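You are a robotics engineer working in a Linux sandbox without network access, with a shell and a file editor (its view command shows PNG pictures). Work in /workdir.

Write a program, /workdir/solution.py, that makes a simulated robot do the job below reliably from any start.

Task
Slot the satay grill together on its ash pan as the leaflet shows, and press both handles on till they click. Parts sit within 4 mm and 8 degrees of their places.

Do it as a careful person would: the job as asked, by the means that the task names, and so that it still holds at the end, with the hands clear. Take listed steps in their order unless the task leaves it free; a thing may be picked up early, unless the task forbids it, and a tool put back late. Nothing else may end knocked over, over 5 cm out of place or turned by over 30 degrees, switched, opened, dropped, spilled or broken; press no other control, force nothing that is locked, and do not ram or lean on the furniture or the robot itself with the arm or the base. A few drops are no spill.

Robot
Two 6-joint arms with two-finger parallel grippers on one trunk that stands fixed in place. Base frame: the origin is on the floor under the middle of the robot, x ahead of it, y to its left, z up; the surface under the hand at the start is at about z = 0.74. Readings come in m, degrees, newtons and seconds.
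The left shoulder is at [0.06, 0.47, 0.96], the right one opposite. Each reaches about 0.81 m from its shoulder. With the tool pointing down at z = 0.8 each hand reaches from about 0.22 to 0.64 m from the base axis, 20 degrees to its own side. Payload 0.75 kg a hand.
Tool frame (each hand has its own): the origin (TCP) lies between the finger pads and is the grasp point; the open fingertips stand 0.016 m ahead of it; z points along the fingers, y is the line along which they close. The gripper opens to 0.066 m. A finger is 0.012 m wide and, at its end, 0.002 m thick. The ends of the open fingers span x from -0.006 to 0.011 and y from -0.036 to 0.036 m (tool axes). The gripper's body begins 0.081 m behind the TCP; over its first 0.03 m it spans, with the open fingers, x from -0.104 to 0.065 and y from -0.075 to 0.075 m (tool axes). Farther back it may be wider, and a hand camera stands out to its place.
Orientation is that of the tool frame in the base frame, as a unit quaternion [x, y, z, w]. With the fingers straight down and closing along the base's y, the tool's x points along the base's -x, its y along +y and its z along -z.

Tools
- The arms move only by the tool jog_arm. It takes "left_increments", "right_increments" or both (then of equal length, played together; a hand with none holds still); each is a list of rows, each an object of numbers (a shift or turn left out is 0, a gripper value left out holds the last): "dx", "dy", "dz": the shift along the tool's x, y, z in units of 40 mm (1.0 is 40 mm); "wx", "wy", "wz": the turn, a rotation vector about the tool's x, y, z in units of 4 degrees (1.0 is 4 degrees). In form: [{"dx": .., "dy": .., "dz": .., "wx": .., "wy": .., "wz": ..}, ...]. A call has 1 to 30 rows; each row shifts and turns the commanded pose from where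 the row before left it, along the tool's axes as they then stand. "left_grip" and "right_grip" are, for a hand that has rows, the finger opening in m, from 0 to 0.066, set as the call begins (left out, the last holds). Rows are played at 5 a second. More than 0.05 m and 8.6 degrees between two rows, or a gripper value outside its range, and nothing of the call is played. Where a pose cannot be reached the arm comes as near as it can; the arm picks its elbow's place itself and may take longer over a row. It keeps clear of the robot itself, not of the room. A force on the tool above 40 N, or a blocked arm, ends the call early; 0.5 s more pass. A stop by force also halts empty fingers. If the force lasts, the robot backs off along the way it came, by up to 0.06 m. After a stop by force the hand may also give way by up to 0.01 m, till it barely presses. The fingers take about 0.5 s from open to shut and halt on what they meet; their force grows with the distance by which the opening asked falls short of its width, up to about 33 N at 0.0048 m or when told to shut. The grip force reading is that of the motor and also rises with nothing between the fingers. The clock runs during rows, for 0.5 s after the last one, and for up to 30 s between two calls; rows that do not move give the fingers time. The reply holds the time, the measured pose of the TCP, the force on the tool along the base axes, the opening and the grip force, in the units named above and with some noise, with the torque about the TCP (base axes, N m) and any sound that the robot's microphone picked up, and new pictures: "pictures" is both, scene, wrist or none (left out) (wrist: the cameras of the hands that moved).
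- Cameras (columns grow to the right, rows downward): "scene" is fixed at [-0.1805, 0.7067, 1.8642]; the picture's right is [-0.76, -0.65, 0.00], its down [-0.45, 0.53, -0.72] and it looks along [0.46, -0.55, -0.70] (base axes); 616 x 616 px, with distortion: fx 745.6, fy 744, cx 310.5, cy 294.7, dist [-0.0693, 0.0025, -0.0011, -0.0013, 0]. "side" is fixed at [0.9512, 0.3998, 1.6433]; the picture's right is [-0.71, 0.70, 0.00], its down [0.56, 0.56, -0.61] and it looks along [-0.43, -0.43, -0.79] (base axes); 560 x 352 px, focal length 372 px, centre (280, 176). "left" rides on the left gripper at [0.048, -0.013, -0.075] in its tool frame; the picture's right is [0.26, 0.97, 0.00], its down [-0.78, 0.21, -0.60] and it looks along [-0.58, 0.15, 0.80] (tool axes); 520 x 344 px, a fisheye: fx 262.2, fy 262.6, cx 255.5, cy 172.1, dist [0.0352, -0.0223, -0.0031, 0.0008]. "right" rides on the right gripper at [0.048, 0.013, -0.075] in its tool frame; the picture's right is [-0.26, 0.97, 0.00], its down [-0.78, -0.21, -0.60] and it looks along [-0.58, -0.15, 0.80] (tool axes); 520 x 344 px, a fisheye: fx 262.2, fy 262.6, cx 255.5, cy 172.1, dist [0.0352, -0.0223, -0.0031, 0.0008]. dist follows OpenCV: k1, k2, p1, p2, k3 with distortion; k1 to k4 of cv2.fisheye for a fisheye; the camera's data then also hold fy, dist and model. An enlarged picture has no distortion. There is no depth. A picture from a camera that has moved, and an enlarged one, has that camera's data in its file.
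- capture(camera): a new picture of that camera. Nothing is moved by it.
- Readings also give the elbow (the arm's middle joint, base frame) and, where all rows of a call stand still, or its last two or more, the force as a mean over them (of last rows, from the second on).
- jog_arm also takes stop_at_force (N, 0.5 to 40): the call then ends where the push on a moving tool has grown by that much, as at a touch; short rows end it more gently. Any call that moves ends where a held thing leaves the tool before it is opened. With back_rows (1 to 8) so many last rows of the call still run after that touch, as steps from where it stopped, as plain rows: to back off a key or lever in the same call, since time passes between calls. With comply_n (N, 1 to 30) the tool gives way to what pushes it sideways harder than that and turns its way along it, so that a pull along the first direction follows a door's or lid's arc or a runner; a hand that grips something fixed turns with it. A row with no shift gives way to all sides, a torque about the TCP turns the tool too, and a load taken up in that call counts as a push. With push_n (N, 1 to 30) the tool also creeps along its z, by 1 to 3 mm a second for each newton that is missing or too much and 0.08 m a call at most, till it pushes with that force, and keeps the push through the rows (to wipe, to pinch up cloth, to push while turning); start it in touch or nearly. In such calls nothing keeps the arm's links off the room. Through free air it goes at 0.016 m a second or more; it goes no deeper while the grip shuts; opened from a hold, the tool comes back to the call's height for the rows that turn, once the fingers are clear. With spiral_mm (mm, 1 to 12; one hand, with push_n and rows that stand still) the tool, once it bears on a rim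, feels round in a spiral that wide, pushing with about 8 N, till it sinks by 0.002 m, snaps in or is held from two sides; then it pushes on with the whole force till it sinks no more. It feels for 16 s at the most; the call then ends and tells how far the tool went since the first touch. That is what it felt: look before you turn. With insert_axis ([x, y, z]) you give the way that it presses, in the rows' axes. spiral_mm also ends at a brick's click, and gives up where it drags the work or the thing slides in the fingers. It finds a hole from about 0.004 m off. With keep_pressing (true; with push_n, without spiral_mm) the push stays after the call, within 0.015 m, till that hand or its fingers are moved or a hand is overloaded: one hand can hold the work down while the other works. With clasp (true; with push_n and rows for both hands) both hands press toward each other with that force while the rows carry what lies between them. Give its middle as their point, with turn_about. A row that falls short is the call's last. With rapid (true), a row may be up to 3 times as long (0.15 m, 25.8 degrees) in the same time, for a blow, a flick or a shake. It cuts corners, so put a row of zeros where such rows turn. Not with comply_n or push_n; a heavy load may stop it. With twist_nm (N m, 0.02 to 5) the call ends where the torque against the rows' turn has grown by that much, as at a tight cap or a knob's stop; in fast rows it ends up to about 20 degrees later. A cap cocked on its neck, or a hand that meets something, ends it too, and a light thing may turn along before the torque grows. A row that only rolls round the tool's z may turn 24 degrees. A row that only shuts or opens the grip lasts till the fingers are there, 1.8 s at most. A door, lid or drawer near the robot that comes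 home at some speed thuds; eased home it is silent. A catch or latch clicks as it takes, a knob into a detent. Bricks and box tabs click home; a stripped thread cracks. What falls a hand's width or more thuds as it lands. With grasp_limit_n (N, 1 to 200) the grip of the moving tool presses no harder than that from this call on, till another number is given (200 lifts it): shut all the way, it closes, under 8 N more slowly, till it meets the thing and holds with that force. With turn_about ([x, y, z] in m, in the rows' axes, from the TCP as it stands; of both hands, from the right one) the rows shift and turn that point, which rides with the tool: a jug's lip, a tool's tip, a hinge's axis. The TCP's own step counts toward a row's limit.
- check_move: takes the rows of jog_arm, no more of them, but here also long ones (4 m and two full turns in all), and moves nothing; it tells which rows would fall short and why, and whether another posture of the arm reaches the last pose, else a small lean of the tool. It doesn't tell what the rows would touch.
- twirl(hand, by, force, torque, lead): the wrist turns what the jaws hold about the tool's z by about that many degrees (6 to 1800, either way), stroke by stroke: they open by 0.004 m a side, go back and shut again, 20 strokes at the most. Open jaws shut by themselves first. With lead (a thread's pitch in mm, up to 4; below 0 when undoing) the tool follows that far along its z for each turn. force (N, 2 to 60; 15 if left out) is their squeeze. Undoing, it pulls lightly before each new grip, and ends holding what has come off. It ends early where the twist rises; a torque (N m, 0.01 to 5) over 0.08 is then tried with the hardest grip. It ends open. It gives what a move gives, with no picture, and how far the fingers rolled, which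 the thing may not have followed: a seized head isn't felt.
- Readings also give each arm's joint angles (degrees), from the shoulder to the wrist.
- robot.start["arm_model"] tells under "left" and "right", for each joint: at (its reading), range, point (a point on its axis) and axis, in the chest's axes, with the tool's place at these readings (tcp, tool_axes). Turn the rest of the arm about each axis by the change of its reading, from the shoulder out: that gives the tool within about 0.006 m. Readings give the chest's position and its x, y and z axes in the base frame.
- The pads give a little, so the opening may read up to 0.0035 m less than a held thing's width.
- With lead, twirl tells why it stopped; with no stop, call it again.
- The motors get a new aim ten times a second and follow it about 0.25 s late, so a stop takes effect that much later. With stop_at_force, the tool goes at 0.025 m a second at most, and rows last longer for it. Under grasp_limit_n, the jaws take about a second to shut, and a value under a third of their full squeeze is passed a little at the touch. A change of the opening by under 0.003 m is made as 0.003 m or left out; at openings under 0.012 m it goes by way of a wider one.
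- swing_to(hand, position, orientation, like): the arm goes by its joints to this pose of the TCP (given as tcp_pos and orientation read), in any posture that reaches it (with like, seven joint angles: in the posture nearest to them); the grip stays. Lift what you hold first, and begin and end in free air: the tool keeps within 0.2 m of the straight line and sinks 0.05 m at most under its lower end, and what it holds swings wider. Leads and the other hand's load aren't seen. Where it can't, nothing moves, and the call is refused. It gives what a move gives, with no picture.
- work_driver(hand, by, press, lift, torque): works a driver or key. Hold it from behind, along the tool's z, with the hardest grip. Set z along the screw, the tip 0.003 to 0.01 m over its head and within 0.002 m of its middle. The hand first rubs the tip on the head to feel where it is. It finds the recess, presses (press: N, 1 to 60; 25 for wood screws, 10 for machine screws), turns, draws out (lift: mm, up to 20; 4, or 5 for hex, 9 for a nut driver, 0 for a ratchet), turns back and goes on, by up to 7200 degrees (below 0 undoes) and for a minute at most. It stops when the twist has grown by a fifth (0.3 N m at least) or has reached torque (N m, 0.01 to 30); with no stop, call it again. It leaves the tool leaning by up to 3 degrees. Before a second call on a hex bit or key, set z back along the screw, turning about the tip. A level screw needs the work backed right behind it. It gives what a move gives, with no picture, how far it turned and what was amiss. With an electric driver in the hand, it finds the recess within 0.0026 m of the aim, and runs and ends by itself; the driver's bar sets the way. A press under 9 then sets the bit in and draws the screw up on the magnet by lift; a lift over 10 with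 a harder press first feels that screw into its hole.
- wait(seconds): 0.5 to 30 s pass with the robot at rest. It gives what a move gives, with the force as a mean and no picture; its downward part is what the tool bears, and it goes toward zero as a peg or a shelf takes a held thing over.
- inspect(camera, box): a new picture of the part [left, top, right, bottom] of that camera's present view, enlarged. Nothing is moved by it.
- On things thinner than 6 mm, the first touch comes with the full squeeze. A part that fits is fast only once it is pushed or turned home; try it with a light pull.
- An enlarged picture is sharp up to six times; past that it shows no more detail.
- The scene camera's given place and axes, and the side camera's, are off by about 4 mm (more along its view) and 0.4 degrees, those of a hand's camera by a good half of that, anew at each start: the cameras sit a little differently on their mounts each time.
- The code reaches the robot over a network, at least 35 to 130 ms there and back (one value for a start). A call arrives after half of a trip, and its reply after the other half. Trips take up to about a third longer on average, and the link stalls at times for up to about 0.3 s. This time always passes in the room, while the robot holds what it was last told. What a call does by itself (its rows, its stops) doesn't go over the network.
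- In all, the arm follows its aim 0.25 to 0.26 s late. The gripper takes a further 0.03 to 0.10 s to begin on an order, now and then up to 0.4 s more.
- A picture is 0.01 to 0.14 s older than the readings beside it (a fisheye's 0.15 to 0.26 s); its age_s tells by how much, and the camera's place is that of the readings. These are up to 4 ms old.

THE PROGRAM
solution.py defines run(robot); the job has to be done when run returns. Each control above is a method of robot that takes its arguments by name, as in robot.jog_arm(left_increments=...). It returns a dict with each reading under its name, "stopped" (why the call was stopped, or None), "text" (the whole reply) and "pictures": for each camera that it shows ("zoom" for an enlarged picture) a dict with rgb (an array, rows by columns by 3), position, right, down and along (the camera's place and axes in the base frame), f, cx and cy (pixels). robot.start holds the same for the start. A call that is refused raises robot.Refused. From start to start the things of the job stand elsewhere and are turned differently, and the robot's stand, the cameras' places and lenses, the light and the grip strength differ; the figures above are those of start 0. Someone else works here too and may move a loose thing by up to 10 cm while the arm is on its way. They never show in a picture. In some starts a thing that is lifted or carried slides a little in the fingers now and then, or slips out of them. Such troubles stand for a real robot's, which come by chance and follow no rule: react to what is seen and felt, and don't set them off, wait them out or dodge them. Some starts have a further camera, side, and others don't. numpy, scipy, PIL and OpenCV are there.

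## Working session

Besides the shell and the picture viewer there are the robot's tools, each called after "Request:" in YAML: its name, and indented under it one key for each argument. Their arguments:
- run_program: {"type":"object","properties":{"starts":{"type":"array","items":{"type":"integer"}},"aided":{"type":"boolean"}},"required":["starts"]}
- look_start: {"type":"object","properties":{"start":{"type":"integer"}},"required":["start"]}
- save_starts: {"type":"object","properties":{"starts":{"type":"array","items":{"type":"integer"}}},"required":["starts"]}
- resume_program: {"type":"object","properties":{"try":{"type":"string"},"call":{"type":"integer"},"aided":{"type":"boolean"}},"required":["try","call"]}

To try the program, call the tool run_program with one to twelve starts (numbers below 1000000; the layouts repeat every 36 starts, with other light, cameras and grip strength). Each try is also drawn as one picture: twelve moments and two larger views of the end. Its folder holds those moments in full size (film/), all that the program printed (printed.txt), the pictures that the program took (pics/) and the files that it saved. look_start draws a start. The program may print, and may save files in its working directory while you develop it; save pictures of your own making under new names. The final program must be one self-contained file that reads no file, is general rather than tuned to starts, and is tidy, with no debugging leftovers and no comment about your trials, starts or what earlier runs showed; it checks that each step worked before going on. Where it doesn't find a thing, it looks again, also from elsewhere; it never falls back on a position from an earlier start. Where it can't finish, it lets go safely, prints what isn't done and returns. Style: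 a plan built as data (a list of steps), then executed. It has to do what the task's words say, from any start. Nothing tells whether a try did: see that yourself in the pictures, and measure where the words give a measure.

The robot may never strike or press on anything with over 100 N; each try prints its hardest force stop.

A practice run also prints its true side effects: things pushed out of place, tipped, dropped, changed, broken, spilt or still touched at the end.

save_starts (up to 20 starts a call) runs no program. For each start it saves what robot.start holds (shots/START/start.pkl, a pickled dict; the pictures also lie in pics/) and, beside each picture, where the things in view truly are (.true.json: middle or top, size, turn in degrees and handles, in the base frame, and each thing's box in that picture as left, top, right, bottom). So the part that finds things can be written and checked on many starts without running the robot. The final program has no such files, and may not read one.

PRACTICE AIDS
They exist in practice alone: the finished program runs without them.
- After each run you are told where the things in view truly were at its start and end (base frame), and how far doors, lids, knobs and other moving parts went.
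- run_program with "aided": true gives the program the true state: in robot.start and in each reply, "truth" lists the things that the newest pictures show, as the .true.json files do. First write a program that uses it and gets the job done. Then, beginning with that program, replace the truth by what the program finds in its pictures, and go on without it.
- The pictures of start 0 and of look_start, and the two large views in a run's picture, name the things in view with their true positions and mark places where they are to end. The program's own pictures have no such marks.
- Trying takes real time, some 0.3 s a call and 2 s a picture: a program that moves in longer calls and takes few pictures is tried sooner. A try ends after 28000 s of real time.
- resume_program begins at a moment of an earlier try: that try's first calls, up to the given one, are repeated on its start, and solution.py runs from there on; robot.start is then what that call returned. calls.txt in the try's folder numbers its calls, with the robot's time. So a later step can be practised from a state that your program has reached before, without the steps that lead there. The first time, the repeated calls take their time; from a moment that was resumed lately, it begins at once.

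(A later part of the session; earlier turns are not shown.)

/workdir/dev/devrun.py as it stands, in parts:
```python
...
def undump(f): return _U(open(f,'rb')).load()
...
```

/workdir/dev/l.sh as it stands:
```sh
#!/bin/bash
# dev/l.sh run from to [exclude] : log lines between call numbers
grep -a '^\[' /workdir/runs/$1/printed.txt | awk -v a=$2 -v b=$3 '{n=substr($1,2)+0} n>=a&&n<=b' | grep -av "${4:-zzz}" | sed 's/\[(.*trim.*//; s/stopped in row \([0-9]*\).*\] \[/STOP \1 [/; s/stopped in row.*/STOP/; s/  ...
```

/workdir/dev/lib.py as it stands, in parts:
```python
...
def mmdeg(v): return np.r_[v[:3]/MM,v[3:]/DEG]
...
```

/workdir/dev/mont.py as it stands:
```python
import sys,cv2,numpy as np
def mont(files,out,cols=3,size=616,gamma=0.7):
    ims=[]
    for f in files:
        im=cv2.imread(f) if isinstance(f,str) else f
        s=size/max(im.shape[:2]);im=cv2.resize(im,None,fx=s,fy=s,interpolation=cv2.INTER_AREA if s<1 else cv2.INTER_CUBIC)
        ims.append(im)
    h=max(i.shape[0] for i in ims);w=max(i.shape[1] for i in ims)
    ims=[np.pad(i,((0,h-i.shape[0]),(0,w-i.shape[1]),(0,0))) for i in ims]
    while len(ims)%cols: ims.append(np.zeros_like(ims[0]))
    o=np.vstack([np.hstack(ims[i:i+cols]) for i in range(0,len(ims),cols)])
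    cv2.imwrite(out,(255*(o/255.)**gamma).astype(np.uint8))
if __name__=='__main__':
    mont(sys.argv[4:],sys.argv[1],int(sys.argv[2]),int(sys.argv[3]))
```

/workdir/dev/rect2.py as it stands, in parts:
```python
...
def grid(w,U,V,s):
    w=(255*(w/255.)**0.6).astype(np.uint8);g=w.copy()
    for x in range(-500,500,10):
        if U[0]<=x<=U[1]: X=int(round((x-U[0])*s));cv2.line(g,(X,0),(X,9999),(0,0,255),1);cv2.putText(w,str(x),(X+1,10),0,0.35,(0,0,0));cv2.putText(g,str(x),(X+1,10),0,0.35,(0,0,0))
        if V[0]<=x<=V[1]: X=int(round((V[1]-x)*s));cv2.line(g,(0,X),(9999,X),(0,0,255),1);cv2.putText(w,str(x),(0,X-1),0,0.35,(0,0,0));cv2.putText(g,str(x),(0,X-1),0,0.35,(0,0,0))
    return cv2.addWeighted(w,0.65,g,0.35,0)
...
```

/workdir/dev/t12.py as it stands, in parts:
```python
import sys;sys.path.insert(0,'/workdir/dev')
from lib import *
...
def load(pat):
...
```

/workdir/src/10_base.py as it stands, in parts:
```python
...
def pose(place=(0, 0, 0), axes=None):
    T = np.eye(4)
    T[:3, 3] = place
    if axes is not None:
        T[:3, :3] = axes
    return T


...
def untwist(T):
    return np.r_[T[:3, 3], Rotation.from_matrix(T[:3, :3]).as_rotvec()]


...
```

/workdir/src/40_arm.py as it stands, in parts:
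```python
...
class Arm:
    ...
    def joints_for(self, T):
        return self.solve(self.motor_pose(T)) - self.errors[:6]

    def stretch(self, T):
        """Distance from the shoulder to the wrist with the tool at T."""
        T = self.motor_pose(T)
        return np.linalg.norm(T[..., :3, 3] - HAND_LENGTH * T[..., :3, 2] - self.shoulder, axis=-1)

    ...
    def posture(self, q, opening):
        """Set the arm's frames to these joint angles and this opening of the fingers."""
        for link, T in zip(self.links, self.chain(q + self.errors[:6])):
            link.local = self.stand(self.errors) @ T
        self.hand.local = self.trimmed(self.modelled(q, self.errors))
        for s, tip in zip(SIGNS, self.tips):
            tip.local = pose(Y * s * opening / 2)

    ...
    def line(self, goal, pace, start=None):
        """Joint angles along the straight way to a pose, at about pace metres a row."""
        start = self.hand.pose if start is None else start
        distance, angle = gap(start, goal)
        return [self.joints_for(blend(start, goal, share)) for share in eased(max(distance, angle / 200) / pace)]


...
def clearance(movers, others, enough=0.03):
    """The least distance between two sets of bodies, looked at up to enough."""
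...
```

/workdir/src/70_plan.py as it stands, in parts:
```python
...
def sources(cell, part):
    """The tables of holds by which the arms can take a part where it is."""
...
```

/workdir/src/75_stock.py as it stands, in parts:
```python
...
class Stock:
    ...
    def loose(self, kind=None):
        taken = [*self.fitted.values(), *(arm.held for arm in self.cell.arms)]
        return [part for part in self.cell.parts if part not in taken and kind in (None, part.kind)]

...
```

```bash
cd /workdir; cat > dev/t13.py <<'E'
import sys;sys.path.insert(0,'/workdir/dev')
from t12 import *
R=load('017')+load('016')
import matplotlib;matplotlib.use('Agg')
import matplotlib.pyplot as plt
runs=sorted({r['run'] for r in R})
fig,ax=plt.subplots(4,3,figsize=(18,14))
for a,run in zip(ax.flat,runs):
    for h,mk in(('left','x'),('right','.')):
        m=[r for r in R if r['run']==run and r['h']==h and r['st']>.45]
        a.scatter([r['st'] for r in m],[r['Fr'] for r in m],c=['r' if r['stop'] else 'b' if h=='left' else 'g' for r in m],marker=mk,s=14)
    a.set_title(run);a.set_ylim(-45,45);a.set_xlim(.45,.61);a.grid()
plt.tight_layout();plt.savefig('v/force.png',dpi=70)
E
python3 dev/t13.py 2>&1 | tail -3
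```

```text
    import matplotlib;matplotlib.use('Agg')
    ^^^^^^^^^^^^^^^^^
ModuleNotFoundError: No module named 'matplotlib'
```

```bash
cd /workdir; cat > dev/t13.py <<'E'
import sys;sys.path.insert(0,'/workdir/dev')
from t12 import *
R=load('017')+load('016')
runs=sorted({r['run'] for r in R})
ims=[]
for run in runs:
    im=np.full((300,480,3),255,np.uint8)
    P=lambda s,f:(int((s-.45)/.16*480),int(150-f*3.3))
    for s in np.arange(.46,.61,.02): cv2.line(im,P(s,-45),P(s,45),(220,220,220));cv2.putText(im,'%.2f'%s,P(s,-44),0,.35,(0,0,0))
    for f in range(-40,41,10): cv2.line(im,P(.45,f),P(.61,f),(220,220,220))
    for r in R:
        if r['run']==run: cv2.circle(im,P(r['st'],r['Fr']),2,(0,0,255) if r['stop'] else (255,0,0) if r['h']=='left' else (0,150,0),-1)
    cv2.putText(im,run,(5,15),0,.5,(0,0,0));ims.append(im)
cv2.imwrite('v/force.png',np.vstack([np.hstack(ims[i:i+3]) for i in range(0,12,3)]))
E
python3 dev/t13.py 2>&1 | tail -3
```

```text
(no output)
```

View /workdir/v/force.png

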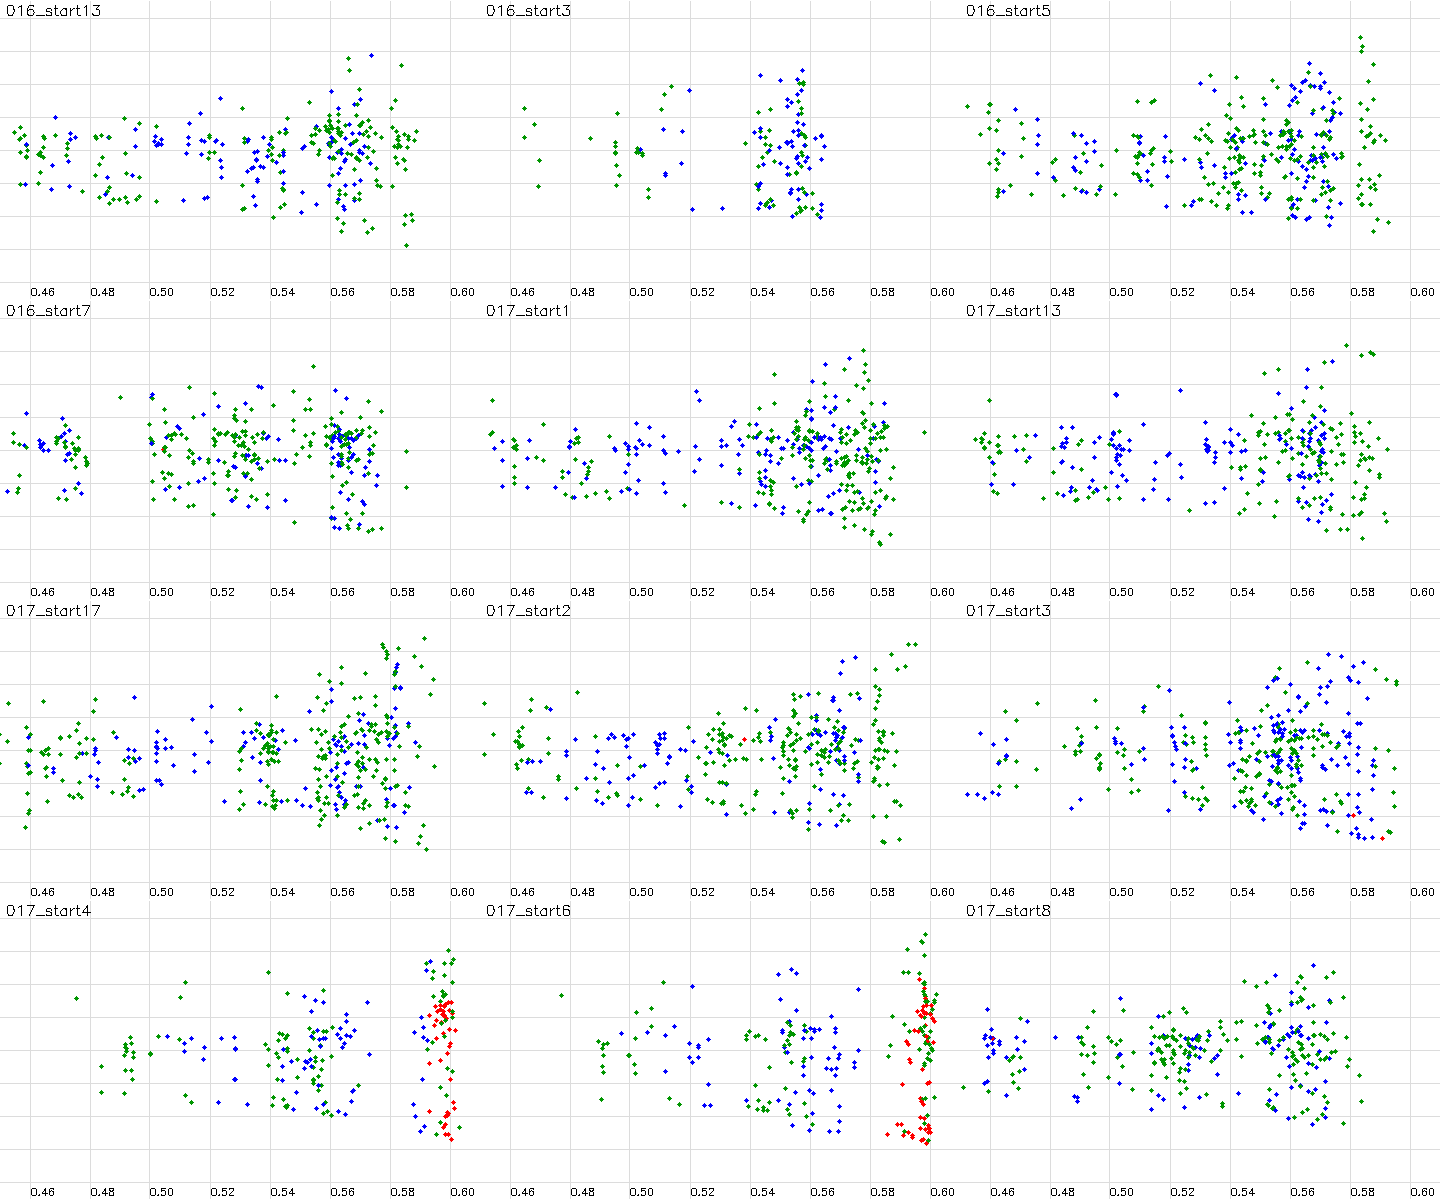

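```bash
cd /workdir; cat > dev/t14.py <<'E'
import sys;sys.path.insert(0,'/workdir/dev')
from t12 import *
R=load('017')
last={}
d=[]
for r in R:
    k=(r['run'],r['h'])
    if k in last and not r['stop']: d.append(np.linalg.norm(r['F']-last[k]))
    last[k]=r['F']
print('max change',np.sort(d)[-8:].round())
print([r for r in R if r['stop'] and r['run']=='017_start4'][0]['text'].split('\n')[-3:])
# force by ways
for lo,hi in((.5,.54),(.555,.57),(.575,.585),(.585,.595),(.595,.61)):
  o=[]
  for a in(-1,1):
    for b in(-1,1):
      m=[r for r in R if lo<r['st']<hi and not r['stop'] and r['dq'][1]*a>.3 and r['dq'][2]*b>.3 and r['n']<12]
      if m:o.append('j2%+d j3%+d n%d Fr %.0f (%.0f) Fz %.1f'%(a,b,len(m),np.median([r['Fr'] for r in m]),np.std([r['Fr'] for r in m]),np.median([r['F'][2] for r in m])))
  print(lo,hi,' | '.join(o))
for r in R:
    if r['run']=='017_start4' and 229<r['i']<264: print(r['i'],r['h'][0],r['n'],round(r['st'],4),r['q'][1:3],r['dq'][[0,1,2,4]].round(1),round(r['Fr']),r['F'][2],(r['stop']or'')[:70])
E
python3 dev/t14.py 2>&1; grep -a -i 'hardest' runs/017_start{3,4,6}/*.txt | head; ls runs/017_start4 | grep -v 'state_\|^o0'
```

```text
max change [49. 49. 50. 54. 56. 57. 58. 59.]
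['chest axes: [[1.0, 0.0, -0.0001], [0.0, 1.0, 0.0], [0.0001, 0.0, 1.0]]', 'stops so far: 1, the hardest at 40 N', 'stopped in row 6 (right hand): the force on the tool passed its limit at 40 N (the readings are from after the stop); the commanded pose is now the measured one']
0.5 0.54 j2-1 j3-1 n30 Fr -1 (3) Fz -7.3 | j2-1 j3+1 n5 Fr 13 (4) Fz -1.8 | j2+1 j3-1 n39 Fr -15 (5) Fz -1.7 | j2+1 j3+1 n65 Fr 3 (3) Fz 4.3
0.555 0.57 j2-1 j3-1 n59 Fr -2 (4) Fz -7.0 | j2-1 j3+1 n13 Fr 22 (11) Fz -0.7 | j2+1 j3-1 n32 Fr -17 (9) Fz 0.1 | j2+1 j3+1 n120 Fr 3 (5) Fz 3.7
0.575 0.585 j2-1 j3-1 n27 Fr -2 (7) Fz -6.7 | j2-1 j3+1 n6 Fr 29 (4) Fz -3.5 | j2+1 j3-1 n18 Fr -18 (10) Fz 1.6 | j2+1 j3+1 n40 Fr 2 (9) Fz 1.6
0.585 0.595 j2-1 j3-1 n8 Fr 3 (10) Fz -7.3 | j2-1 j3+1 n4 Fr 25 (8) Fz -3.6 | j2+1 j3-1 n9 Fr -21 (15) Fz 1.5 | j2+1 j3+1 n13 Fr -3 (9) Fz 0.6
0.595 0.61 j2-1 j3-1 n9 Fr 12 (14) Fz -1.2 | j2+1 j3-1 n6 Fr 6 (21) Fz 0.3 | j2+1 j3+1 n2 Fr 7 (11) Fz 0.7
230 r 4 0.5441 [32.7 63.4] [ 0.8  1.1  0.2 -1.3] 5 4.9 
231 r 6 0.5455 [34.9 62.8] [ 2.1  2.2 -0.6 -2.7] -18 -2.0 
232 r 5 0.5457 [35.7 62.7] [ 0.7  0.8 -0.1 -0.8] -17 -1.8 
233 r 2 0.5457 [35.7 62.7] [ 0.1  0.   0.  -0.1] 17 -0.6 
234 r 4 0.5457 [35.6 62.7] [ 0.  -0.1  0.   0.1] -1 0.3 
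235 l 3 0.5446 [29.2 63.2] [0. 0. 0. 0.] 0 -1.2 
236 l 9 0.5471 [24.3 62.1] [-2.  -4.9 -1.1  6.5] -3 -7.0 
237 r 12 0.6007 [65.1 26.2] [-10.3  29.5 -36.6  -1.5] 10 0.0 
238 r 1 0.6032 [65.7 22. ] [ 0.   0.6 -4.2  1.7] -23 0.8 
239 l 30 0.5284 [41.8 69.8] [ 13.1  17.7   7.9 -40. ] 1 3.0 
240 l 1 0.5284 [41.8 69.8] [ 0.1  0.   0.  -0.1] 0 2.9 
241 l 2 0.5287 [41.8 69.7] [ 0.   0.  -0.1  0. ] -9 -0.1 
246 r 10 0.6011 [66.7 25.5] [ 0.   0.7  4.1 -1.7] -16 -0.2 stopped in row 6 (right hand): the force on the tool passed its limit 
247 r 10 0.6009 [66.8 25.8] [ 0.   0.1  0.3 -0.2] 11 0.1 stopped in row 4 (right hand): the force on the tool passed its limit 
248 r 11 0.5996 [66.7 27.7] [ 0.  -0.1  1.9 -0.8] 14 0.4 stopped in row 4 (right hand): the force on the tool passed its limit 
249 r 14 0.6019 [65.6 24.3] [-0.1 -1.1 -3.4  1.4] 6 -0.8 stopped in row 7 (right hand): the force on the tool passed its limit 
250 r 8 0.5985 [66.1 29.1] [ 0.1  0.5  4.8 -2.2] -26 0.2 stopped in row 3 (right hand): the force on the tool passed its limit 
251 r 9 0.5978 [66.1 29.9] [ 0.   0.   0.8 -1.1] -23 0.1 stopped in row 6 (right hand): the force on the tool passed its limit 
252 r 7 0.5998 [65.9 27.4] [ 0.  -0.2 -2.5  1.6] 12 -0.9 stopped in row 6 (right hand): the force on the tool passed its limit 
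253 r 1 0.6007 [65.6 26.2] [ 0.  -0.3 -1.2  0.2] -7 -1.2 
258 r 8 0.5999 [65.8 27.3] [-0.1  0.2  1.1 -0.3] 1 -0.4 stopped in row 3 (right hand): the force on the tool passed its limit 
259 r 11 0.6002 [65.7 26.9] [ 0.  -0.1 -0.4  0. ] 2 0.6 stopped in row 5 (right hand): the force on the tool passed its limit 
260 r 11 0.5986 [65.9 28.9] [ 0.   0.2  2.  -0.4] -23 -0.6 stopped in row 4 (right hand): the force on the tool passed its limit 
261 r 13 0.6 [65.6 27.1] [ 0.  -0.3 -1.8  1. ] -9 0.2 stopped in row 7 (right hand): the force on the tool passed its limit 
262 r 11 0.5984 [65.9 29.2] [ 0.   0.3  2.1 -0.8] 14 0.3 stopped in row 3 (right hand): the force on the tool passed its limit 
263 r 9 0.5976 [65.9 30.2] [ 0.   0.   1.  -1.5] 11 0.3 stopped in row 6 (right hand): the force on the tool passed its limit 
calls.txt
film
film.png
log.pkl
pics
printed.txt
solution.py
```

```bash
cd /workdir
cat src/20_shapes.py; grep -a -h 'w28' runs/017*/printed.txt | cut -c1-170
```

```text
# ----------------------------------------------------------------------------- shapes

# How each material looks beside the board's top, as log brightness and two log hues:
# on upright faces, on faces that look up, and how far these stray.
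MATERIALS = {
    "unknown": ((0.0, -0.25, -0.03), (0.0, -0.25, -0.03), (0.9, 0.3, 0.08)),
    "table": ((-0.6, 0.1, -0.04), (0.0, -0.12, -0.07), (0.2, 0.08, 0.02)),
    "board": ((-0.6, 0.11, -0.02), (0.0, 0.0, 0.0), (0.25, 0.08, 0.02)),
    "paper": ((0.3, -0.4, -0.04), (0.4, -0.4, -0.04), (0.3, 0.12, 0.03)),
    "wood": ((-0.9, 0.42, -0.03), (-0.6, 0.25, -0.07), (0.3, 0.18, 0.03)),
    "steel": ((-1.1, -0.33, -0.04), (-0.7, -0.48, -0.05), (0.45, 0.13, 0.03)),
    "black": ((-1.5, 0.0, -0.02), (-1.0, -0.32, -0.06), (0.45, 0.2, 0.04)),
    "bright": ((-0.35, 0.0, 0.0), (0.2, -0.4, -0.05), (0.5, 0.13, 0.03)),
    "blue": ((-0.65, -0.62, 0.0), (-0.35, -0.8, -0.01), (0.35, 0.18, 0.04)),
    "robot": ((-1.35, -0.38, -0.05), (-1.35, -0.38, -0.05), (0.4, 0.15, 0.03)),
}
FACES = np.array([[0, 1, 3, 2], [4, 6, 7, 5], [0, 4, 5, 1], [2, 3, 7, 6], [0, 2, 6, 4], [1, 5, 7, 3]])
EDGES = [(i, j, *sorted(set(FACES[i]) & set(FACES[j])))
         for i, j in itertools.combinations(range(6), 2) if i // 2 != j // 2]


class Shape:
    """A solid made of convex six-sided pieces, with points strung along its outer edges."""

    def __init__(self, **pieces):
        self.material = np.array([list(MATERIALS).index(m) for m, ps in pieces.items() for _ in ps])
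        self.corners = np.array([p for ps in pieces.values() for p in ps], float) * MM
        quads = self.corners[:, FACES]
        normal = unit(np.cross(quads[:, :, 2] - quads[:, :, 0], quads[:, :, 3] - quads[:, :, 1]))
        outward = quads.mean(2) - self.corners.mean(1)[:, None]
        self.normal = normal * np.sign((normal * outward).sum(-1))[..., None]
        self.offset = (self.normal * quads.mean(2)).sum(-1)
        self.low, self.high = self.corners.min((0, 1)), self.corners.max((0, 1))
        self.middle = (self.low + self.high) / 2
        self.box = np.array(list(itertools.product(*zip(self.low, self.high))))
        runs = [run for k in range(len(self.corners)) for edge in EDGES for run in self._runs(k, *edge)]
        self.point, self.step, self.sides, self.piece, self.index, self.room = map(np.concatenate, zip(*runs))
        self.edge = np.repeat(np.arange(len(runs)), [len(run[0]) for run in runs])
        self.skin = self.point[(self.index % 5 == 0) | (self.room <= 1)]

    def filling(self, count):
        """So many points strewn through the solid."""
        shares = qmc.Halton(4, scramble=False).random(count + 1)[1:]
        bulk = np.cumsum(np.ptp(self.corners, axis=1).prod(1))
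        points = self.corners[np.searchsorted(bulk / bulk[-1], shares[:, 3])].reshape(count, 2, 2, 2, 3).T
        for share in shares.T[:3]:
            points = points[..., 0, :] * (1 - share) + points[..., 1, :] * share
        return points.T

    def spun(self, T, rotation):
        """The pose T after a rotation about the solid's middle, along its own axes."""
        return T @ pose(self.middle) @ rotation @ pose(-self.middle)

    def _runs(self, k, i, j, a, b):
        """The stretches of one edge of piece k that no neighbouring piece covers."""
        a, b, sides = self.corners[k, a], self.corners[k, b], self.normal[k, [i, j]]
        count = int(np.clip(np.linalg.norm(b - a) / MM, 1, 200)) | 1
        points = a + np.outer(np.arange(count) + 0.5, b - a) / count
        same = self.material == self.material[k]
        free = np.ones(count, bool)
        for n, m in (sides, sides[::-1]):
            probe = points + 0.1 * MM * n - 0.2 * MM * unit(m - n * (m @ n))
            free &= self.outside(probe)[:, same].min(1) > 0
        for start, end in np.flatnonzero(np.diff(np.r_[0, free, 0])).reshape(-1, 2):
            n = end - start
            index = np.arange(n) - n // 2
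            yield (points[start:end], np.tile((b - a) / count, (n, 1)), np.tile(sides, (n, 1, 1)),
                   np.full(n, k), index, n / 2 - np.abs(index))

    def outside(self, points):
        """About how far each point lies outside of each piece."""
        heights = points @ self.normal.transpose(1, 2, 0) - self.offset.T[:, None]
        return heights.max(0)

    def outside_box(self, points):
        return np.maximum(self.low - points, points - self.high).max(-1)

    def cast(self, origin, rays):
        """Distance at which each ray meets the solid (inf if never), and the face it meets."""
        distance, face = np.full(len(rays), np.inf), np.zeros(len(rays), int)
        with np.errstate(divide="ignore", invalid="ignore"):
            a, b = (self.low - origin)[:, None] / rays.T, (self.high - origin)[:, None] / rays.T
            near = np.flatnonzero(np.maximum(np.minimum(a, b).max(0), 0) <= np.maximum(a, b).min(0))
            slope = rays[near].astype("f") @ self.normal.transpose(1, 2, 0).astype("f")
            reach = (self.offset - self.normal @ origin).T[:, None].astype("f") / slope
        entry = np.where(slope < 0, reach, -np.inf)
        first = entry.max(0)
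        first[(first > np.where(slope >= 0, reach, np.inf).min(0)) | (first < 0)] = np.inf
        piece, rows = first.argmin(1), np.arange(len(near))
        distance[near], face[near] = first[rows, piece], piece * 6 + entry[:, rows, piece].argmax(0)
        return distance, face


def block(xs, ys, zs):
    return list(itertools.product(sorted(xs), sorted(ys), sorted(zs)))


def about(middle, width):
    return middle - width / 2, middle + width / 2


def notch(middle, width, edge, floor, flare, flare_depth):
    """Outline of a slot with a flared mouth that is cut from the height edge to the height floor."""
    a, b = about(middle, width)
    throat = edge + np.sign(floor - edge) * flare_depth
    return [(a - flare, edge), (a, throat), (a, floor), (b, floor), (b, throat), (b + flare, edge)]


def sheet(bottom, top):
    """A plate in the x-z plane, between two outlines of (x, z) points."""
    stops = sorted({x for x, _ in bottom + top})
    return [[(x, y, np.interp(x, *zip(*outline))) for x in (a + 1e-6, b - 1e-6)
             for y in about(0, 3) for outline in (bottom, top)] for a, b in zip(stops, stops[1:])]


def loft(*sections):
    """Pieces between four-cornered sections."""
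    return [list(a) + list(b) for a, b in zip(sections, sections[1:])]


# Each part has its origin in the middle of its underside and is gripped across its y axis.
SIGNS = (-1, 1)
SLOT_X, CHANNEL_Y, BAR_PITCH = 47.0, 100.0, 36.0
PAN_FLOOR, SLOT_FLOOR, SIDE_SLOT, NOTCH_FLOOR, HANDLE_SLOT = 6.0, 42.0, 26.0, 63.0, 16.0
CROSS_FOOT = [(-62.5, 2.5), (-60, 0), (60, 0), (62.5, 2.5)]


def cross_plate(height, middle):
    slots = [notch(s * SLOT_X, 4, height, SLOT_FLOOR, 2.5, 2.5) for s in SIGNS]
    return sheet(CROSS_FOOT, [(-62.5, height)] + slots[0] + middle + slots[1] + [(62.5, height)])


SHAPES = {
    "end plate": Shape(black=cross_plate(76, [(-18, 76), (-18, 101), (-16, 104), (16, 104), (18, 101), (18, 76)])),
    "dividing plate": Shape(bright=cross_plate(62, [])),
    "side plate": Shape(blue=sheet(
        [(-116, 0)] + [p for k in (-1, 0, 1) for p in notch(k * CHANNEL_Y, 4, 0, SIDE_SLOT, 2.5, 2.5)] + [(116, 0)],
        [(-116, 68)] + [p for k in range(-2, 3) for p in notch(k * BAR_PITCH, 9, 68, NOTCH_FLOOR, 2.5, 2.5)]
        + [(116, 68)])),
    "grate": Shape(steel=[block(about(0, 94), about(0, 88), (22, 25)), block(about(0, 28), about(0, 4), (25, 47))]
                   + [block(about(0, 94), (s * 41, s * 44), (0, 22)) for s in SIGNS]),
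    "bar": Shape(bright=[block(about(0, 124), about(0, 8), (0, 8))]),
    "handle": Shape(wood=[block(about(0, 60), about(0, 22), (0, 24))]),
}
# Turns about its middle that leave a part the same, and those that leave it much alike.
HALF_TURNS, ROLLS = [pose(), turned(Z, 180)], [turned(X, 90 * k) for k in range(4)]
SAME = {kind: [a @ b for a in HALF_TURNS for b in (ROLLS if kind == "bar" else ROLLS[:1])] for kind in SHAPES}
ALIKE = {"grate": [pose(), turned(Z, 90)], "handle": ROLLS[:2], "bar": ROLLS[:1]}
ALIKE.update({kind: ROLLS[::2] for kind in SHAPES if kind not in ALIKE})
WEIGHTS = {"end plate": 2.3, "dividing plate": 1.7, "side plate": 3.4, "grate": 2.5, "bar": 0.6, "handle": 0.2}
PAN = Shape(steel=[block(about(0, 132), about(0, 244), (0, PAN_FLOOR))]
            + [block((s * 63, s * 66), about(0, 244), (PAN_FLOOR, 16)) for s in SIGNS]
            + [block(about(0, 126), (s * 119, s * 122), (PAN_FLOOR, 16)) for s in SIGNS]
            + [[(x, k * CHANNEL_Y + s * y, z) for x in about(0, 76) for y, top in rib for z in (PAN_FLOOR, top)]
               for k in (-1, 0, 1) for s in SIGNS for rib in (((2, 17), (4, 20)), ((4, 20), (6, 20)))])

# The kitting board, from the middle of its top: the pan's nest and the racks of the plates.
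BOARD_TOP, NEST = 0.75, (15, 0)
RACKS = [("end plate", -70, 205, 0), ("dividing plate", -70, 275, 0), ("end plate", -70, 345, 0),
         ("side plate", 52, 290, 90), ("side plate", 112, 290, 90)]
BOARD = Shape(
    board=[block(about(0, 320), about(0, 860), (-10, 0))],
    wood=[block(about(x, 70), (y + s * 2, y + s * 10), (0, 14)) for _, x, y, yaw in RACKS if not yaw for s in SIGNS]
    + [block((x + s * 4, x + s * 10), about(y + t * 52, 32), (0, 16))
       for _, x, y, yaw in RACKS if yaw for s in SIGNS for t in SIGNS]
    + [block((NEST[0] + s * a, NEST[0] + s * 73), (t * b, t * c), (0, 5))
       for s in SIGNS for t in SIGNS for a, b, c in ((67, 104, 123), (48, 123, 129))])

TABLE = Shape(table=[block((-215, 570), (-610, 900), (-40, -10))])
WALL = Shape(unknown=[block((-600, 570), (-700, -590), (-10, 900))])
# Room that is left to the things at the table's left end, and the leaflet from the middle of its foot.
KEEP_OUT = Shape(unknown=[block((50, 400), (470, 900), (-10, 100))])
LEAFLET = Shape(paper=[block((0, 3), about(0, 420), (0, 300)) @ turn(Y, 30).T])

# The robot: a finger from its tip back, the gripper's body in the tool frame, and the arm's links.
FINGER = [[(-2.4, 0.4, 17), (-2.4, 1.9, 17), (8.45, -0.05, 16.05), (8.45, 2, 16.05)]] + [
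    [(x, y, z) for x in xs for y in (inner, 27.5)] for xs, inner, z in
    [((-22.4, 19.8), 5.8, -41.7), ((-24.6, 28.5), 5.5, -47), ((-27.5, 29), 6.5, -58), ((-22, 21.5), 7, -65), ((-21, 21), 7, -82)]]
FINGERTIP, FINGER_HALF_WIDTH = np.array([3, 0, 16.5]) * MM, 6.0
FINGER_TIPS = {s: Shape(robot=np.array(loft(*FINGER[:2])) * (1, s, 1)) for s in SIGNS}
FINGER_ROOTS = {s: Shape(robot=np.array(loft(*FINGER[1:])) * (1, s, 1)) for s in SIGNS}
PALM = Shape(robot=[block((-22, 22), (-76, 76), (-110, -81)), block((-35, 30), (-28, 28), (-222, -110)),
                    block((22, 68), (-27, 27), (-104, -76)), block((-108, -35), (-42, 42), (-136, -92))])
FOREARM = Shape(robot=[block((-33, 33), (-33, 33), (-30, 320))])
UPPER_ARM = Shape(robot=[block((-25, 25), (-35, 35), (0, 270)), block((-25, 80), (-35, 35), (270, 325))])


[330 766s] way by_the_board 11.6 r#0 c0.8 lean8 at(0,46) w28/56 s564 n6 | r#5 c0.8 lean15 at(0,46) w28/56 s462 n165 | r#5 c1.8 lean45 at(12,50) w4/32 s410 n165 | r#1 c5.7
[340 781s] way by_the_board 10.1 r#5 c0.3 lean15 at(0,47) w28/56 s461 n16 | r#5 c1.8 lean45 at(12,50) w4/32 s409 n24 | r#1 c5.5 lean45 at(12,50) w4/25 s579 n46
[331 734s] way directly 10.7 r#0 c1.6 lean33 at(-0,51) w28/56 s525 n1 | r#7 c9.1 lean33 at(-0,51) w28/42 s560 n446
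[341 748s] way directly 7.8 r#7 c7.8 lean33 at(-0,52) w28/42 s561 n4
[369 791s] way by_the_board 17.0 r#0 c0.9 lean21 at(0,47) w28/56 s557 n7 | r#6 c0.9 lean21 at(0,47) w28/56 s541 n24 | l#6 c1.8 lean42 at(0,50) w28/56 s544 n12 | l#8 c11.0
[380 805s] way by_the_board 15.6 r#6 c0.4 lean21 at(0,46) w28/56 s542 n1 | l#6 c1.8 lean42 at(0,50) w28/56 s544 n9 | l#8 c11.0 lean42 at(0,50) w28/49 s570 n300
[390 829s] way directly 12.8 l#0 c1.8 lean42 at(0,50) w28/56 s544 n2 | l#8 c11.0 lean42 at(0,50) w28/49 s570 n330
[402 849s] way directly 9.8 l#8 c9.8 lean42 at(0,53) w28/49 s570 n5
```

```bash
cd /workdir; cat dev/t9.py; cat dev/lib.py | head -60; python3 - <<'E'
import json,glob
for s in range(18):
    f=glob.glob(f'shots/{s}/pics/*scene.true.json') or glob.glob(f'shots/{s}/**/*scene*.true.json',recursive=True)
    d=json.load(open(f[0]))
    if s==0: print(str(d)[:600])
E
```

```text
import sys;sys.path.insert(0,'/workdir/dev')
from lib import *
class Fake:
    def __init__(s,st): s.start=pickle.load(open(f'/workdir/shots/{st}/start.pkl','rb'))
for st in sys.argv[1:]:
    c=Cell(Fake(st));tr=json.load(open(f'/workdir/shots/{st}/pics/000_scene.true.json'))['things'];B=truth_scene(tr);c.board.local=B[0].local;c.parts+=B[8:]
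    print('START',st,c.board.local[:2,3])
    for a in c.arms: a.joints=RESTING;a.posture(RESTING,0.066)
    done=[]
    for s in PLAN:
        seat=c.pan.pose@pose(np.array(s.place)*MM,turn(Z,s.yaw));P=[p for p in c.parts if p.kind==s.kind and p not in done]
        if not P: continue
        print(s.name);w=choose_way(c,easiest(c,P) or P[0],endings(s.kind,seat))
        p=w[0].part if w else P[0];p.parent=None;p.local=seat;done.append(p)
import os
os.environ['OPENBLAS_NUM_THREADS']='1'
import glob,json,pickle,time,sys
for _f in sorted(glob.glob('/workdir/src/*.py')): exec(compile(open(_f).read(),_f,'exec'))
np.set_printoptions(legacy='1.25',suppress=True,precision=2,linewidth=170)
from mont import mont
def loadpic(f):
    f=f[:-4] if f.endswith('.png') else f
    j=json.load(open(f+'.json'));j['rgb']=cv2.imread(f+'.png')[:,:,::-1].copy();return j
def overlay(view,bodies,s=2,wanted=None):
    im=cv2.resize(view.rgb[:,:,::-1].astype(np.uint8),None,fx=s,fy=s,interpolation=cv2.INTER_CUBIC)
    t=trace(view,bodies,wanted or [b for b in bodies if b.traced],4)
    if t is None: return im
    o,m=search(view,t,np.full(len(t.body),4.));ok=((np.abs(o)<1.0)&(m>0.15)).any(1)
    for p,k in zip(t.pixel,ok): cv2.circle(im,tuple((((p+.5)*s-.5)*16).astype(int)),int(8*s),(0,255,0) if k else (0,0,255),-1,cv2.LINE_AA,4)
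    return im
def mmdeg(v): return np.r_[v[:3]/MM,v[3:]/DEG]
TABLE_=Shape(table=[block((-215,400),(-560,700),(-30,-10))])
def truth_scene(truth):
    b=[t for t in truth if 'board' in t['name']][0]['centre']
    board=Frame(pose((b[0],b[1],0.75)),shape=BOARD,kind='board')
    B=[board,Frame(pose(),board,TABLE_,traced=False,kind='table'),Frame(pose((0.015,0,0)),board,PAN,kind='pan')]
    for k,x,y,yaw in RACKS: B.append(Frame(pose((x*MM,y*MM,0),turn(Z,yaw)),board,SHAPES[k],kind=k))
    for t in truth:
        k=t['name'].split()[-1]
        if k in('grate','bar','handle') and t['tilt']==0:
            B.append(Frame(pose((*t['centre'][:2],t['foot_top_z'][0]),turn(Z,t['yaw']+(0 if k=='grate' else 90))),None,SHAPES[k],kind=k))
    return B
MOUNT0={'left':pose(np.array([47.67,-12.38,-74.8])*MM,Rotation.from_rotvec([-31.15,-23.98,72.44],degrees=True).as_matrix()),'right':pose(np.array([47.57,12.63,-75.0])*MM,Rotation.from_rotvec([-25.68,-33.37,100.8],degrees=True).as_matrix())}
def loadlog(run):
    """log with file names of the pictures filled in"""
    L=pickle.load(open(f'/workdir/runs/{run}/log.pkl','rb'));F={c:iter(sorted(glob.glob(f'/workdir/runs/{run}/pics/*_{c}.png'),key=lambda f:int(os.path.basename(f).split('_')[0]))) for c in('left','right','scene','side','zoom')}
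    for n,k,d in L:
        for c,p in d['pictures'].items(): p['file']=next(F[c])
    return L
exec(open('/workdir/dev/devrun.py').read())
{'time_s': 0.0, 'things': [{'name': 'end plate', 'centre': [0.44, 0.18, 0.802], 'size': [0.003, 0.125, 0.104], 'yaw': -90.0, 'tilt': 0, 'foot_top_z': [0.75, 0.854], 'box': [215, 379, 267, 441]}, {'name': 'end plate', 'centre': [0.44, 0.32, 0.802], 'size': [0.003, 0.125, 0.104], 'yaw': -90.0, 'tilt': 0, 'foot_top_z': [0.75, 0.854], 'box': [156, 427, 212, 493]}, {'name': 'dividing plate', 'centre': [0.44, 0.25, 0.781], 'size': [0.003, 0.125, 0.062], 'yaw': -90.0, 'tilt': 0, 'foot_top_z': [0.75, 0.812], 'box': [186, 407, 241, 466]}, {'name': 'side plate', 'centre': [0.622, 0.265, 0.784], 'size': 
```

View /workdir/runs/017_start3/film.png

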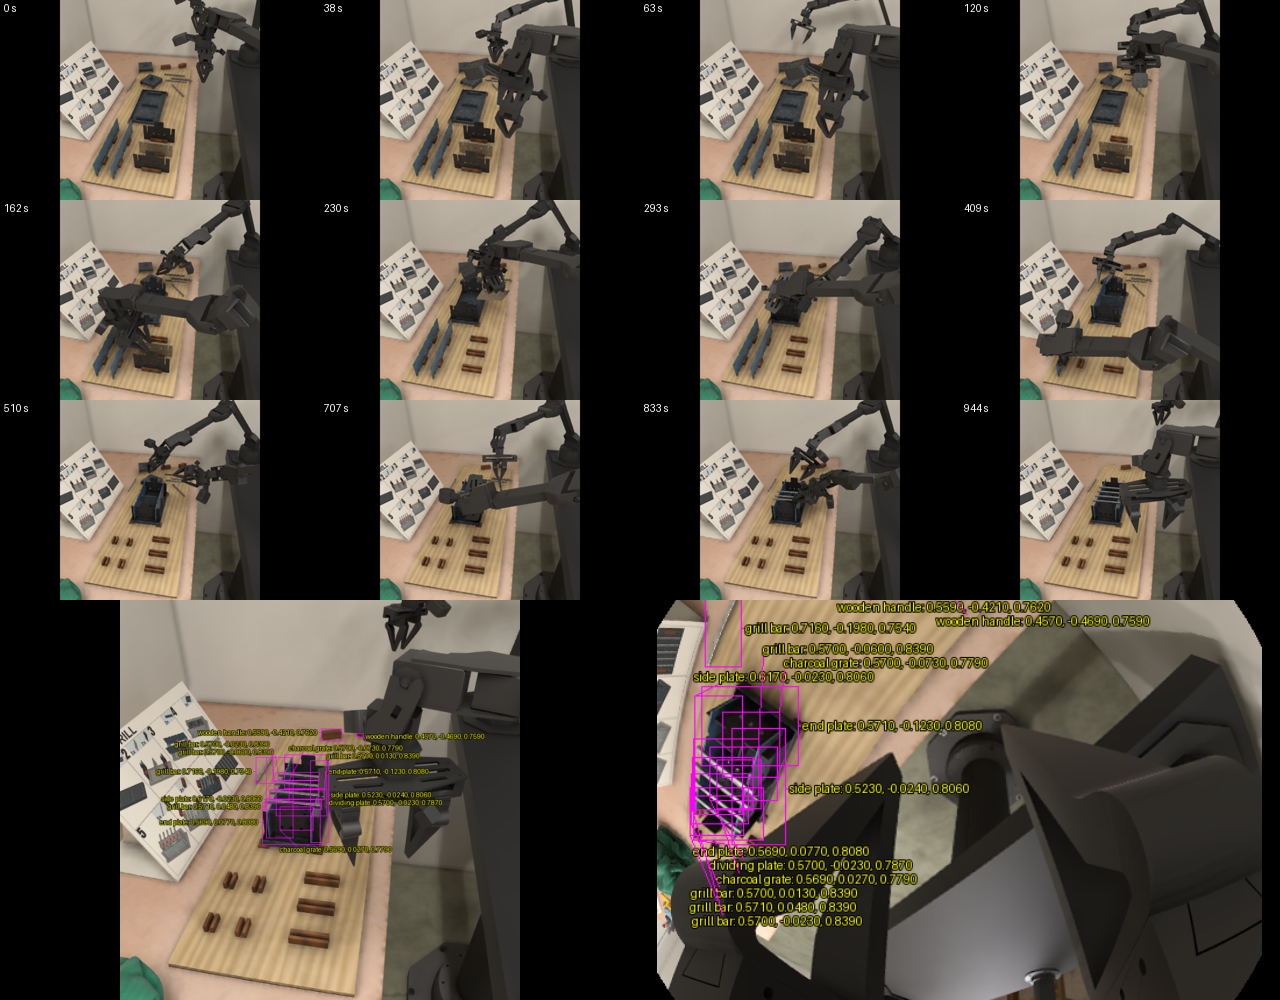

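```bash
cd /workdir; cat > dev/t15.py <<'E'
import sys;sys.path.insert(0,'/workdir/dev')
from lib import *
f=undump('runs/017_start3/state_633.pkl');c=f.cell
p=f.stock.loose('bar')[0];print(mmdeg(untwist(p.pose)),'leaflet',mmdeg(untwist(c.leaflet.pose)),'board',c.board.pose[:3,3])
for t in sources(c,p):
    print(t.arm.name,np.sort(t.costs[0])[:8])
    for k in np.argsort(t.costs[0])[:6]:
        if t.costs[0,k]>80: break
        a=t.arm;T=t.places[0]@t.grips.poses[k];q=a.joints_for(T);a.posture(q,.022)
        print(k,q,a.stretch(T),t.grips.poses[k][:3,3]/MM,[(n,round(clearance(m,[b])/MM,1)) for n,b in (('board',c.board),('leaf',c.leaflet),('table',c.furniture[0])) for m in (a.tips,a.gripper[:1]+a.gripper[3:]+a.links)],[(b.kind,round(clearance(a.gripper,[b])/MM,1)) for b in c.parts if b is not p and clearance(a.gripper,[b])<.02]);a.posture(a.joints,a.opening)
for s in range(18):
    tr=json.load(open(f'/workdir/shots/{s}/pics/000_scene.true.json'))['things']
    b=[t for t in tr if 'board' in t['name']][0]['centre']
    print(s,b[:2],[(t['name'].split()[-1][0],round(t['centre'][0],2),round(t['centre'][1],2),round(t['yaw'])) for t in tr if t['name'].split()[-1] in('bar','grate','handle') and t['centre'][0]>.62])
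E
python3 dev/t15.py
```

```text
[ 714.36 -200.21  749.99    0.1    -0.03   87.43] leaflet [761.24  20.41 745.2    0.03  -0.05  -0.82] board [ 0.55 -0.03  0.75]
left [inf inf inf inf inf inf inf inf]
right [inf inf inf inf inf inf inf inf]
0 [0.51, -0.025] [('g', 0.68, -0.38, -121)]
1 [0.51, -0.025] [('b', 0.62, -0.39, 6)]
2 [0.51, -0.025] [('g', 0.64, -0.39, -95)]
3 [0.56, -0.025] [('g', 0.69, -0.4, -73), ('b', 0.72, -0.2, -3)]
4 [0.56, -0.025] [('g', 0.68, -0.26, -172), ('g', 0.65, -0.37, -90), ('b', 0.63, -0.47, -72)]
5 [0.51, -0.025] []
6 [0.56, -0.025] [('g', 0.65, -0.24, -90), ('g', 0.72, -0.43, -119)]
7 [0.46, -0.075] []
8 [0.46, -0.075] []
9 [0.51, -0.025] [('g', 0.64, -0.46, 53), ('h', 0.69, -0.29, 64)]
10 [0.46, -0.025] [('b', 0.64, -0.4, -177)]
11 [0.51, -0.025] [('g', 0.65, -0.36, 151)]
12 [0.51, -0.025] []
13 [0.51, -0.025] [('g', 0.63, -0.26, 18)]
14 [0.51, -0.025] [('h', 0.67, -0.43, 0)]
15 [0.46, -0.025] [('g', 0.64, -0.42, -5)]
16 [0.51, -0.025] [('g', 0.64, -0.43, -129)]
17 [0.51, -0.025] []
```

```bash
cd /workdir
dev/l.sh 017_start4 150 228 'glide\|travel\|aim\|down\|line' 170; ls runs/017_start4 | grep state_ | tr '\n' ' '; for s in 1 2 13 17; do grep -a -A30 'STEP far side' runs/017_start$s/printed.txt | grep -a 'way' | cut -c1-220; done
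```

```text
[160] see end plate 198 0.85 [-0.16 -0.09 -0.06 -0.08 -0.06 0.04] 
[160] PLACED left end plate 0.2 mm 0.1 deg [-0.12 99.91 5.93]
[160] STEP dividing plate t 229.6
[160] way hand_to_hand 4.8 l#0 c0.6 lean20 at(-31,52) w3/31 s390 n3 | r#69 c0.3 lean50 at(31,52) w3/25 s546 n1 | r#1 c1.4 lean50 at(31,52) w3/31 s553 n4
[165] see dividing plate 91 0.86 [-0.01 -0.01 -0.24 0.13 -0.05 0.05] 
[169] grasp left dividing plate 2.8 [-0.38 0.6 0.58 -0.02 -0.11 -0.08]
[170] way hand_to_hand 4.2 r#0 c0.3 lean50 at(31,52) w3/25 s546 n1 | r#1 c1.4 lean50 at(31,52) w3/31 s553 n1
[180] see dividing plate 53 0.82 [-1.18 -0.08 -1.89 -0.06 2.37 0.05] 
[184] grasp right dividing plate 2.8 [-1. 0.36 0.18 0.21 -0.38 0.12]
[186] way directly 1.4 r#1 c1.4 lean50 at(32,51) w3/31 s554 n1
[194] see dividing plate 83 0.75 [ 0.6 -0.02 0.6 -0.2 -0.3 -0.18] 
[208] see dividing plate 96 0.74 [ 0.59 0.21 -0.32 -0.05 0.03 0.06] 
[208] PLACED dividing plate 0.7 mm 0.1 deg [-0.55 -0.29 5.68]
[208] STEP far side plate t 286.2
[208] way hand_to_hand 26.3 l#4 c0.5 lean30 at(18,57) w3/31 s552 n22 | r#181 c0.6 lean50 at(-27,56) w3/25 s544 n1 | r#6 c22.7 lean51 at(-27,56) w3/31 s595 n52
[214] see side plate 97 0.94 [ 0.03 -0.02 -0.13 -0.03 0. -0.02] 
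[219] grasp left side plate 2.8 [ 0.61 -0.25 1.43 -0.25 0.05 0.02]
[220] way hand_to_hand 25.8 r#0 c0.6 lean50 at(-27,56) w3/25 s544 n1 | r#6 c22.7 lean51 at(-27,56) w3/31 s595 n35
state_106.pkl state_116.pkl state_131.pkl state_141.pkl state_160.pkl state_170.pkl state_186.pkl state_208.pkl state_220.pkl state_236.pkl state_300.pkl state_302.pkl state_338.pkl state_350.pkl state_352.pkl state_353.pkl state_354.pkl state_355.pkl state_356.pkl state_57.pkl state_67.pkl state_81.pkl [210 420s] way hand_to_hand 10.8 l#4 c1.4 lean40 at(27,56) w3/31 s495 n30 | r#207 c0.2 lean40 at(-27,56) w3/25 s494 n1 | r#2 c6.7 lean40 at(-27,56) w3/31 s580 n89
[220 438s] way hand_to_hand 9.4 r#0 c0.2 lean40 at(-27,56) w3/25 s494 n1 | r#2 c6.7 lean40 at(-27,56) w3/31 s580 n36
[234 471s] way directly 6.4 r#2 c6.4 lean40 at(-27,57) w3/31 s580 n2
[203 433s] way hand_to_hand 11.3 l#4 c1.4 lean40 at(27,56) w3/31 s509 n30 | r#207 c0.2 lean40 at(-27,56) w3/25 s495 n1 | r#2 c7.1 lean40 at(-27,56) w3/31 s581 n89
[213 449s] way hand_to_hand 9.9 r#0 c0.2 lean40 at(-27,56) w3/25 s495 n1 | r#2 c7.1 lean40 at(-27,56) w3/31 s581 n37
[229 495s] way directly 7.0 r#2 c7.0 lean40 at(-27,56) w3/31 s582 n2
[163 343s] way hand_to_hand 11.2 l#4 c1.4 lean40 at(27,56) w3/31 s502 n30 | r#207 c0.2 lean40 at(-27,56) w3/25 s494 n1 | r#2 c7.0 lean40 at(-27,56) w3/31 s582 n87
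[174 361s] way hand_to_hand 9.8 r#0 c0.2 lean40 at(-27,56) w3/25 s494 n1 | r#2 c7.0 lean40 at(-27,56) w3/31 s582 n36
[190 399s] way directly 7.2 r#2 c7.2 lean40 at(-27,55) w3/31 s583 n2
[213 460s] way directly 2.4 l#4 c0.6 lean30 at(18,57) w3/31 s567 n14 | l#0 c1.7 lean30 at(18,57) w3/31 s563 n15
[241 666s] way hand_to_hand 10.9 l#4 c1.4 lean40 at(27,56) w3/31 s502 n30 | r#207 c0.2 lean40 at(-27,56) w3/25 s495 n1 | r#2 c6.7 lean40 at(-27,56) w3/31 s580 n92
[251 680s] way hand_to_hand 9.5 r#0 c0.3 lean40 at(-27,56) w3/25 s495 n1 | r#2 c6.7 lean40 at(-27,56) w3/31 s580 n39
[268 723s] way directly 6.6 r#2 c6.6 lean40 at(-28,55) w3/31 s579 n2
```

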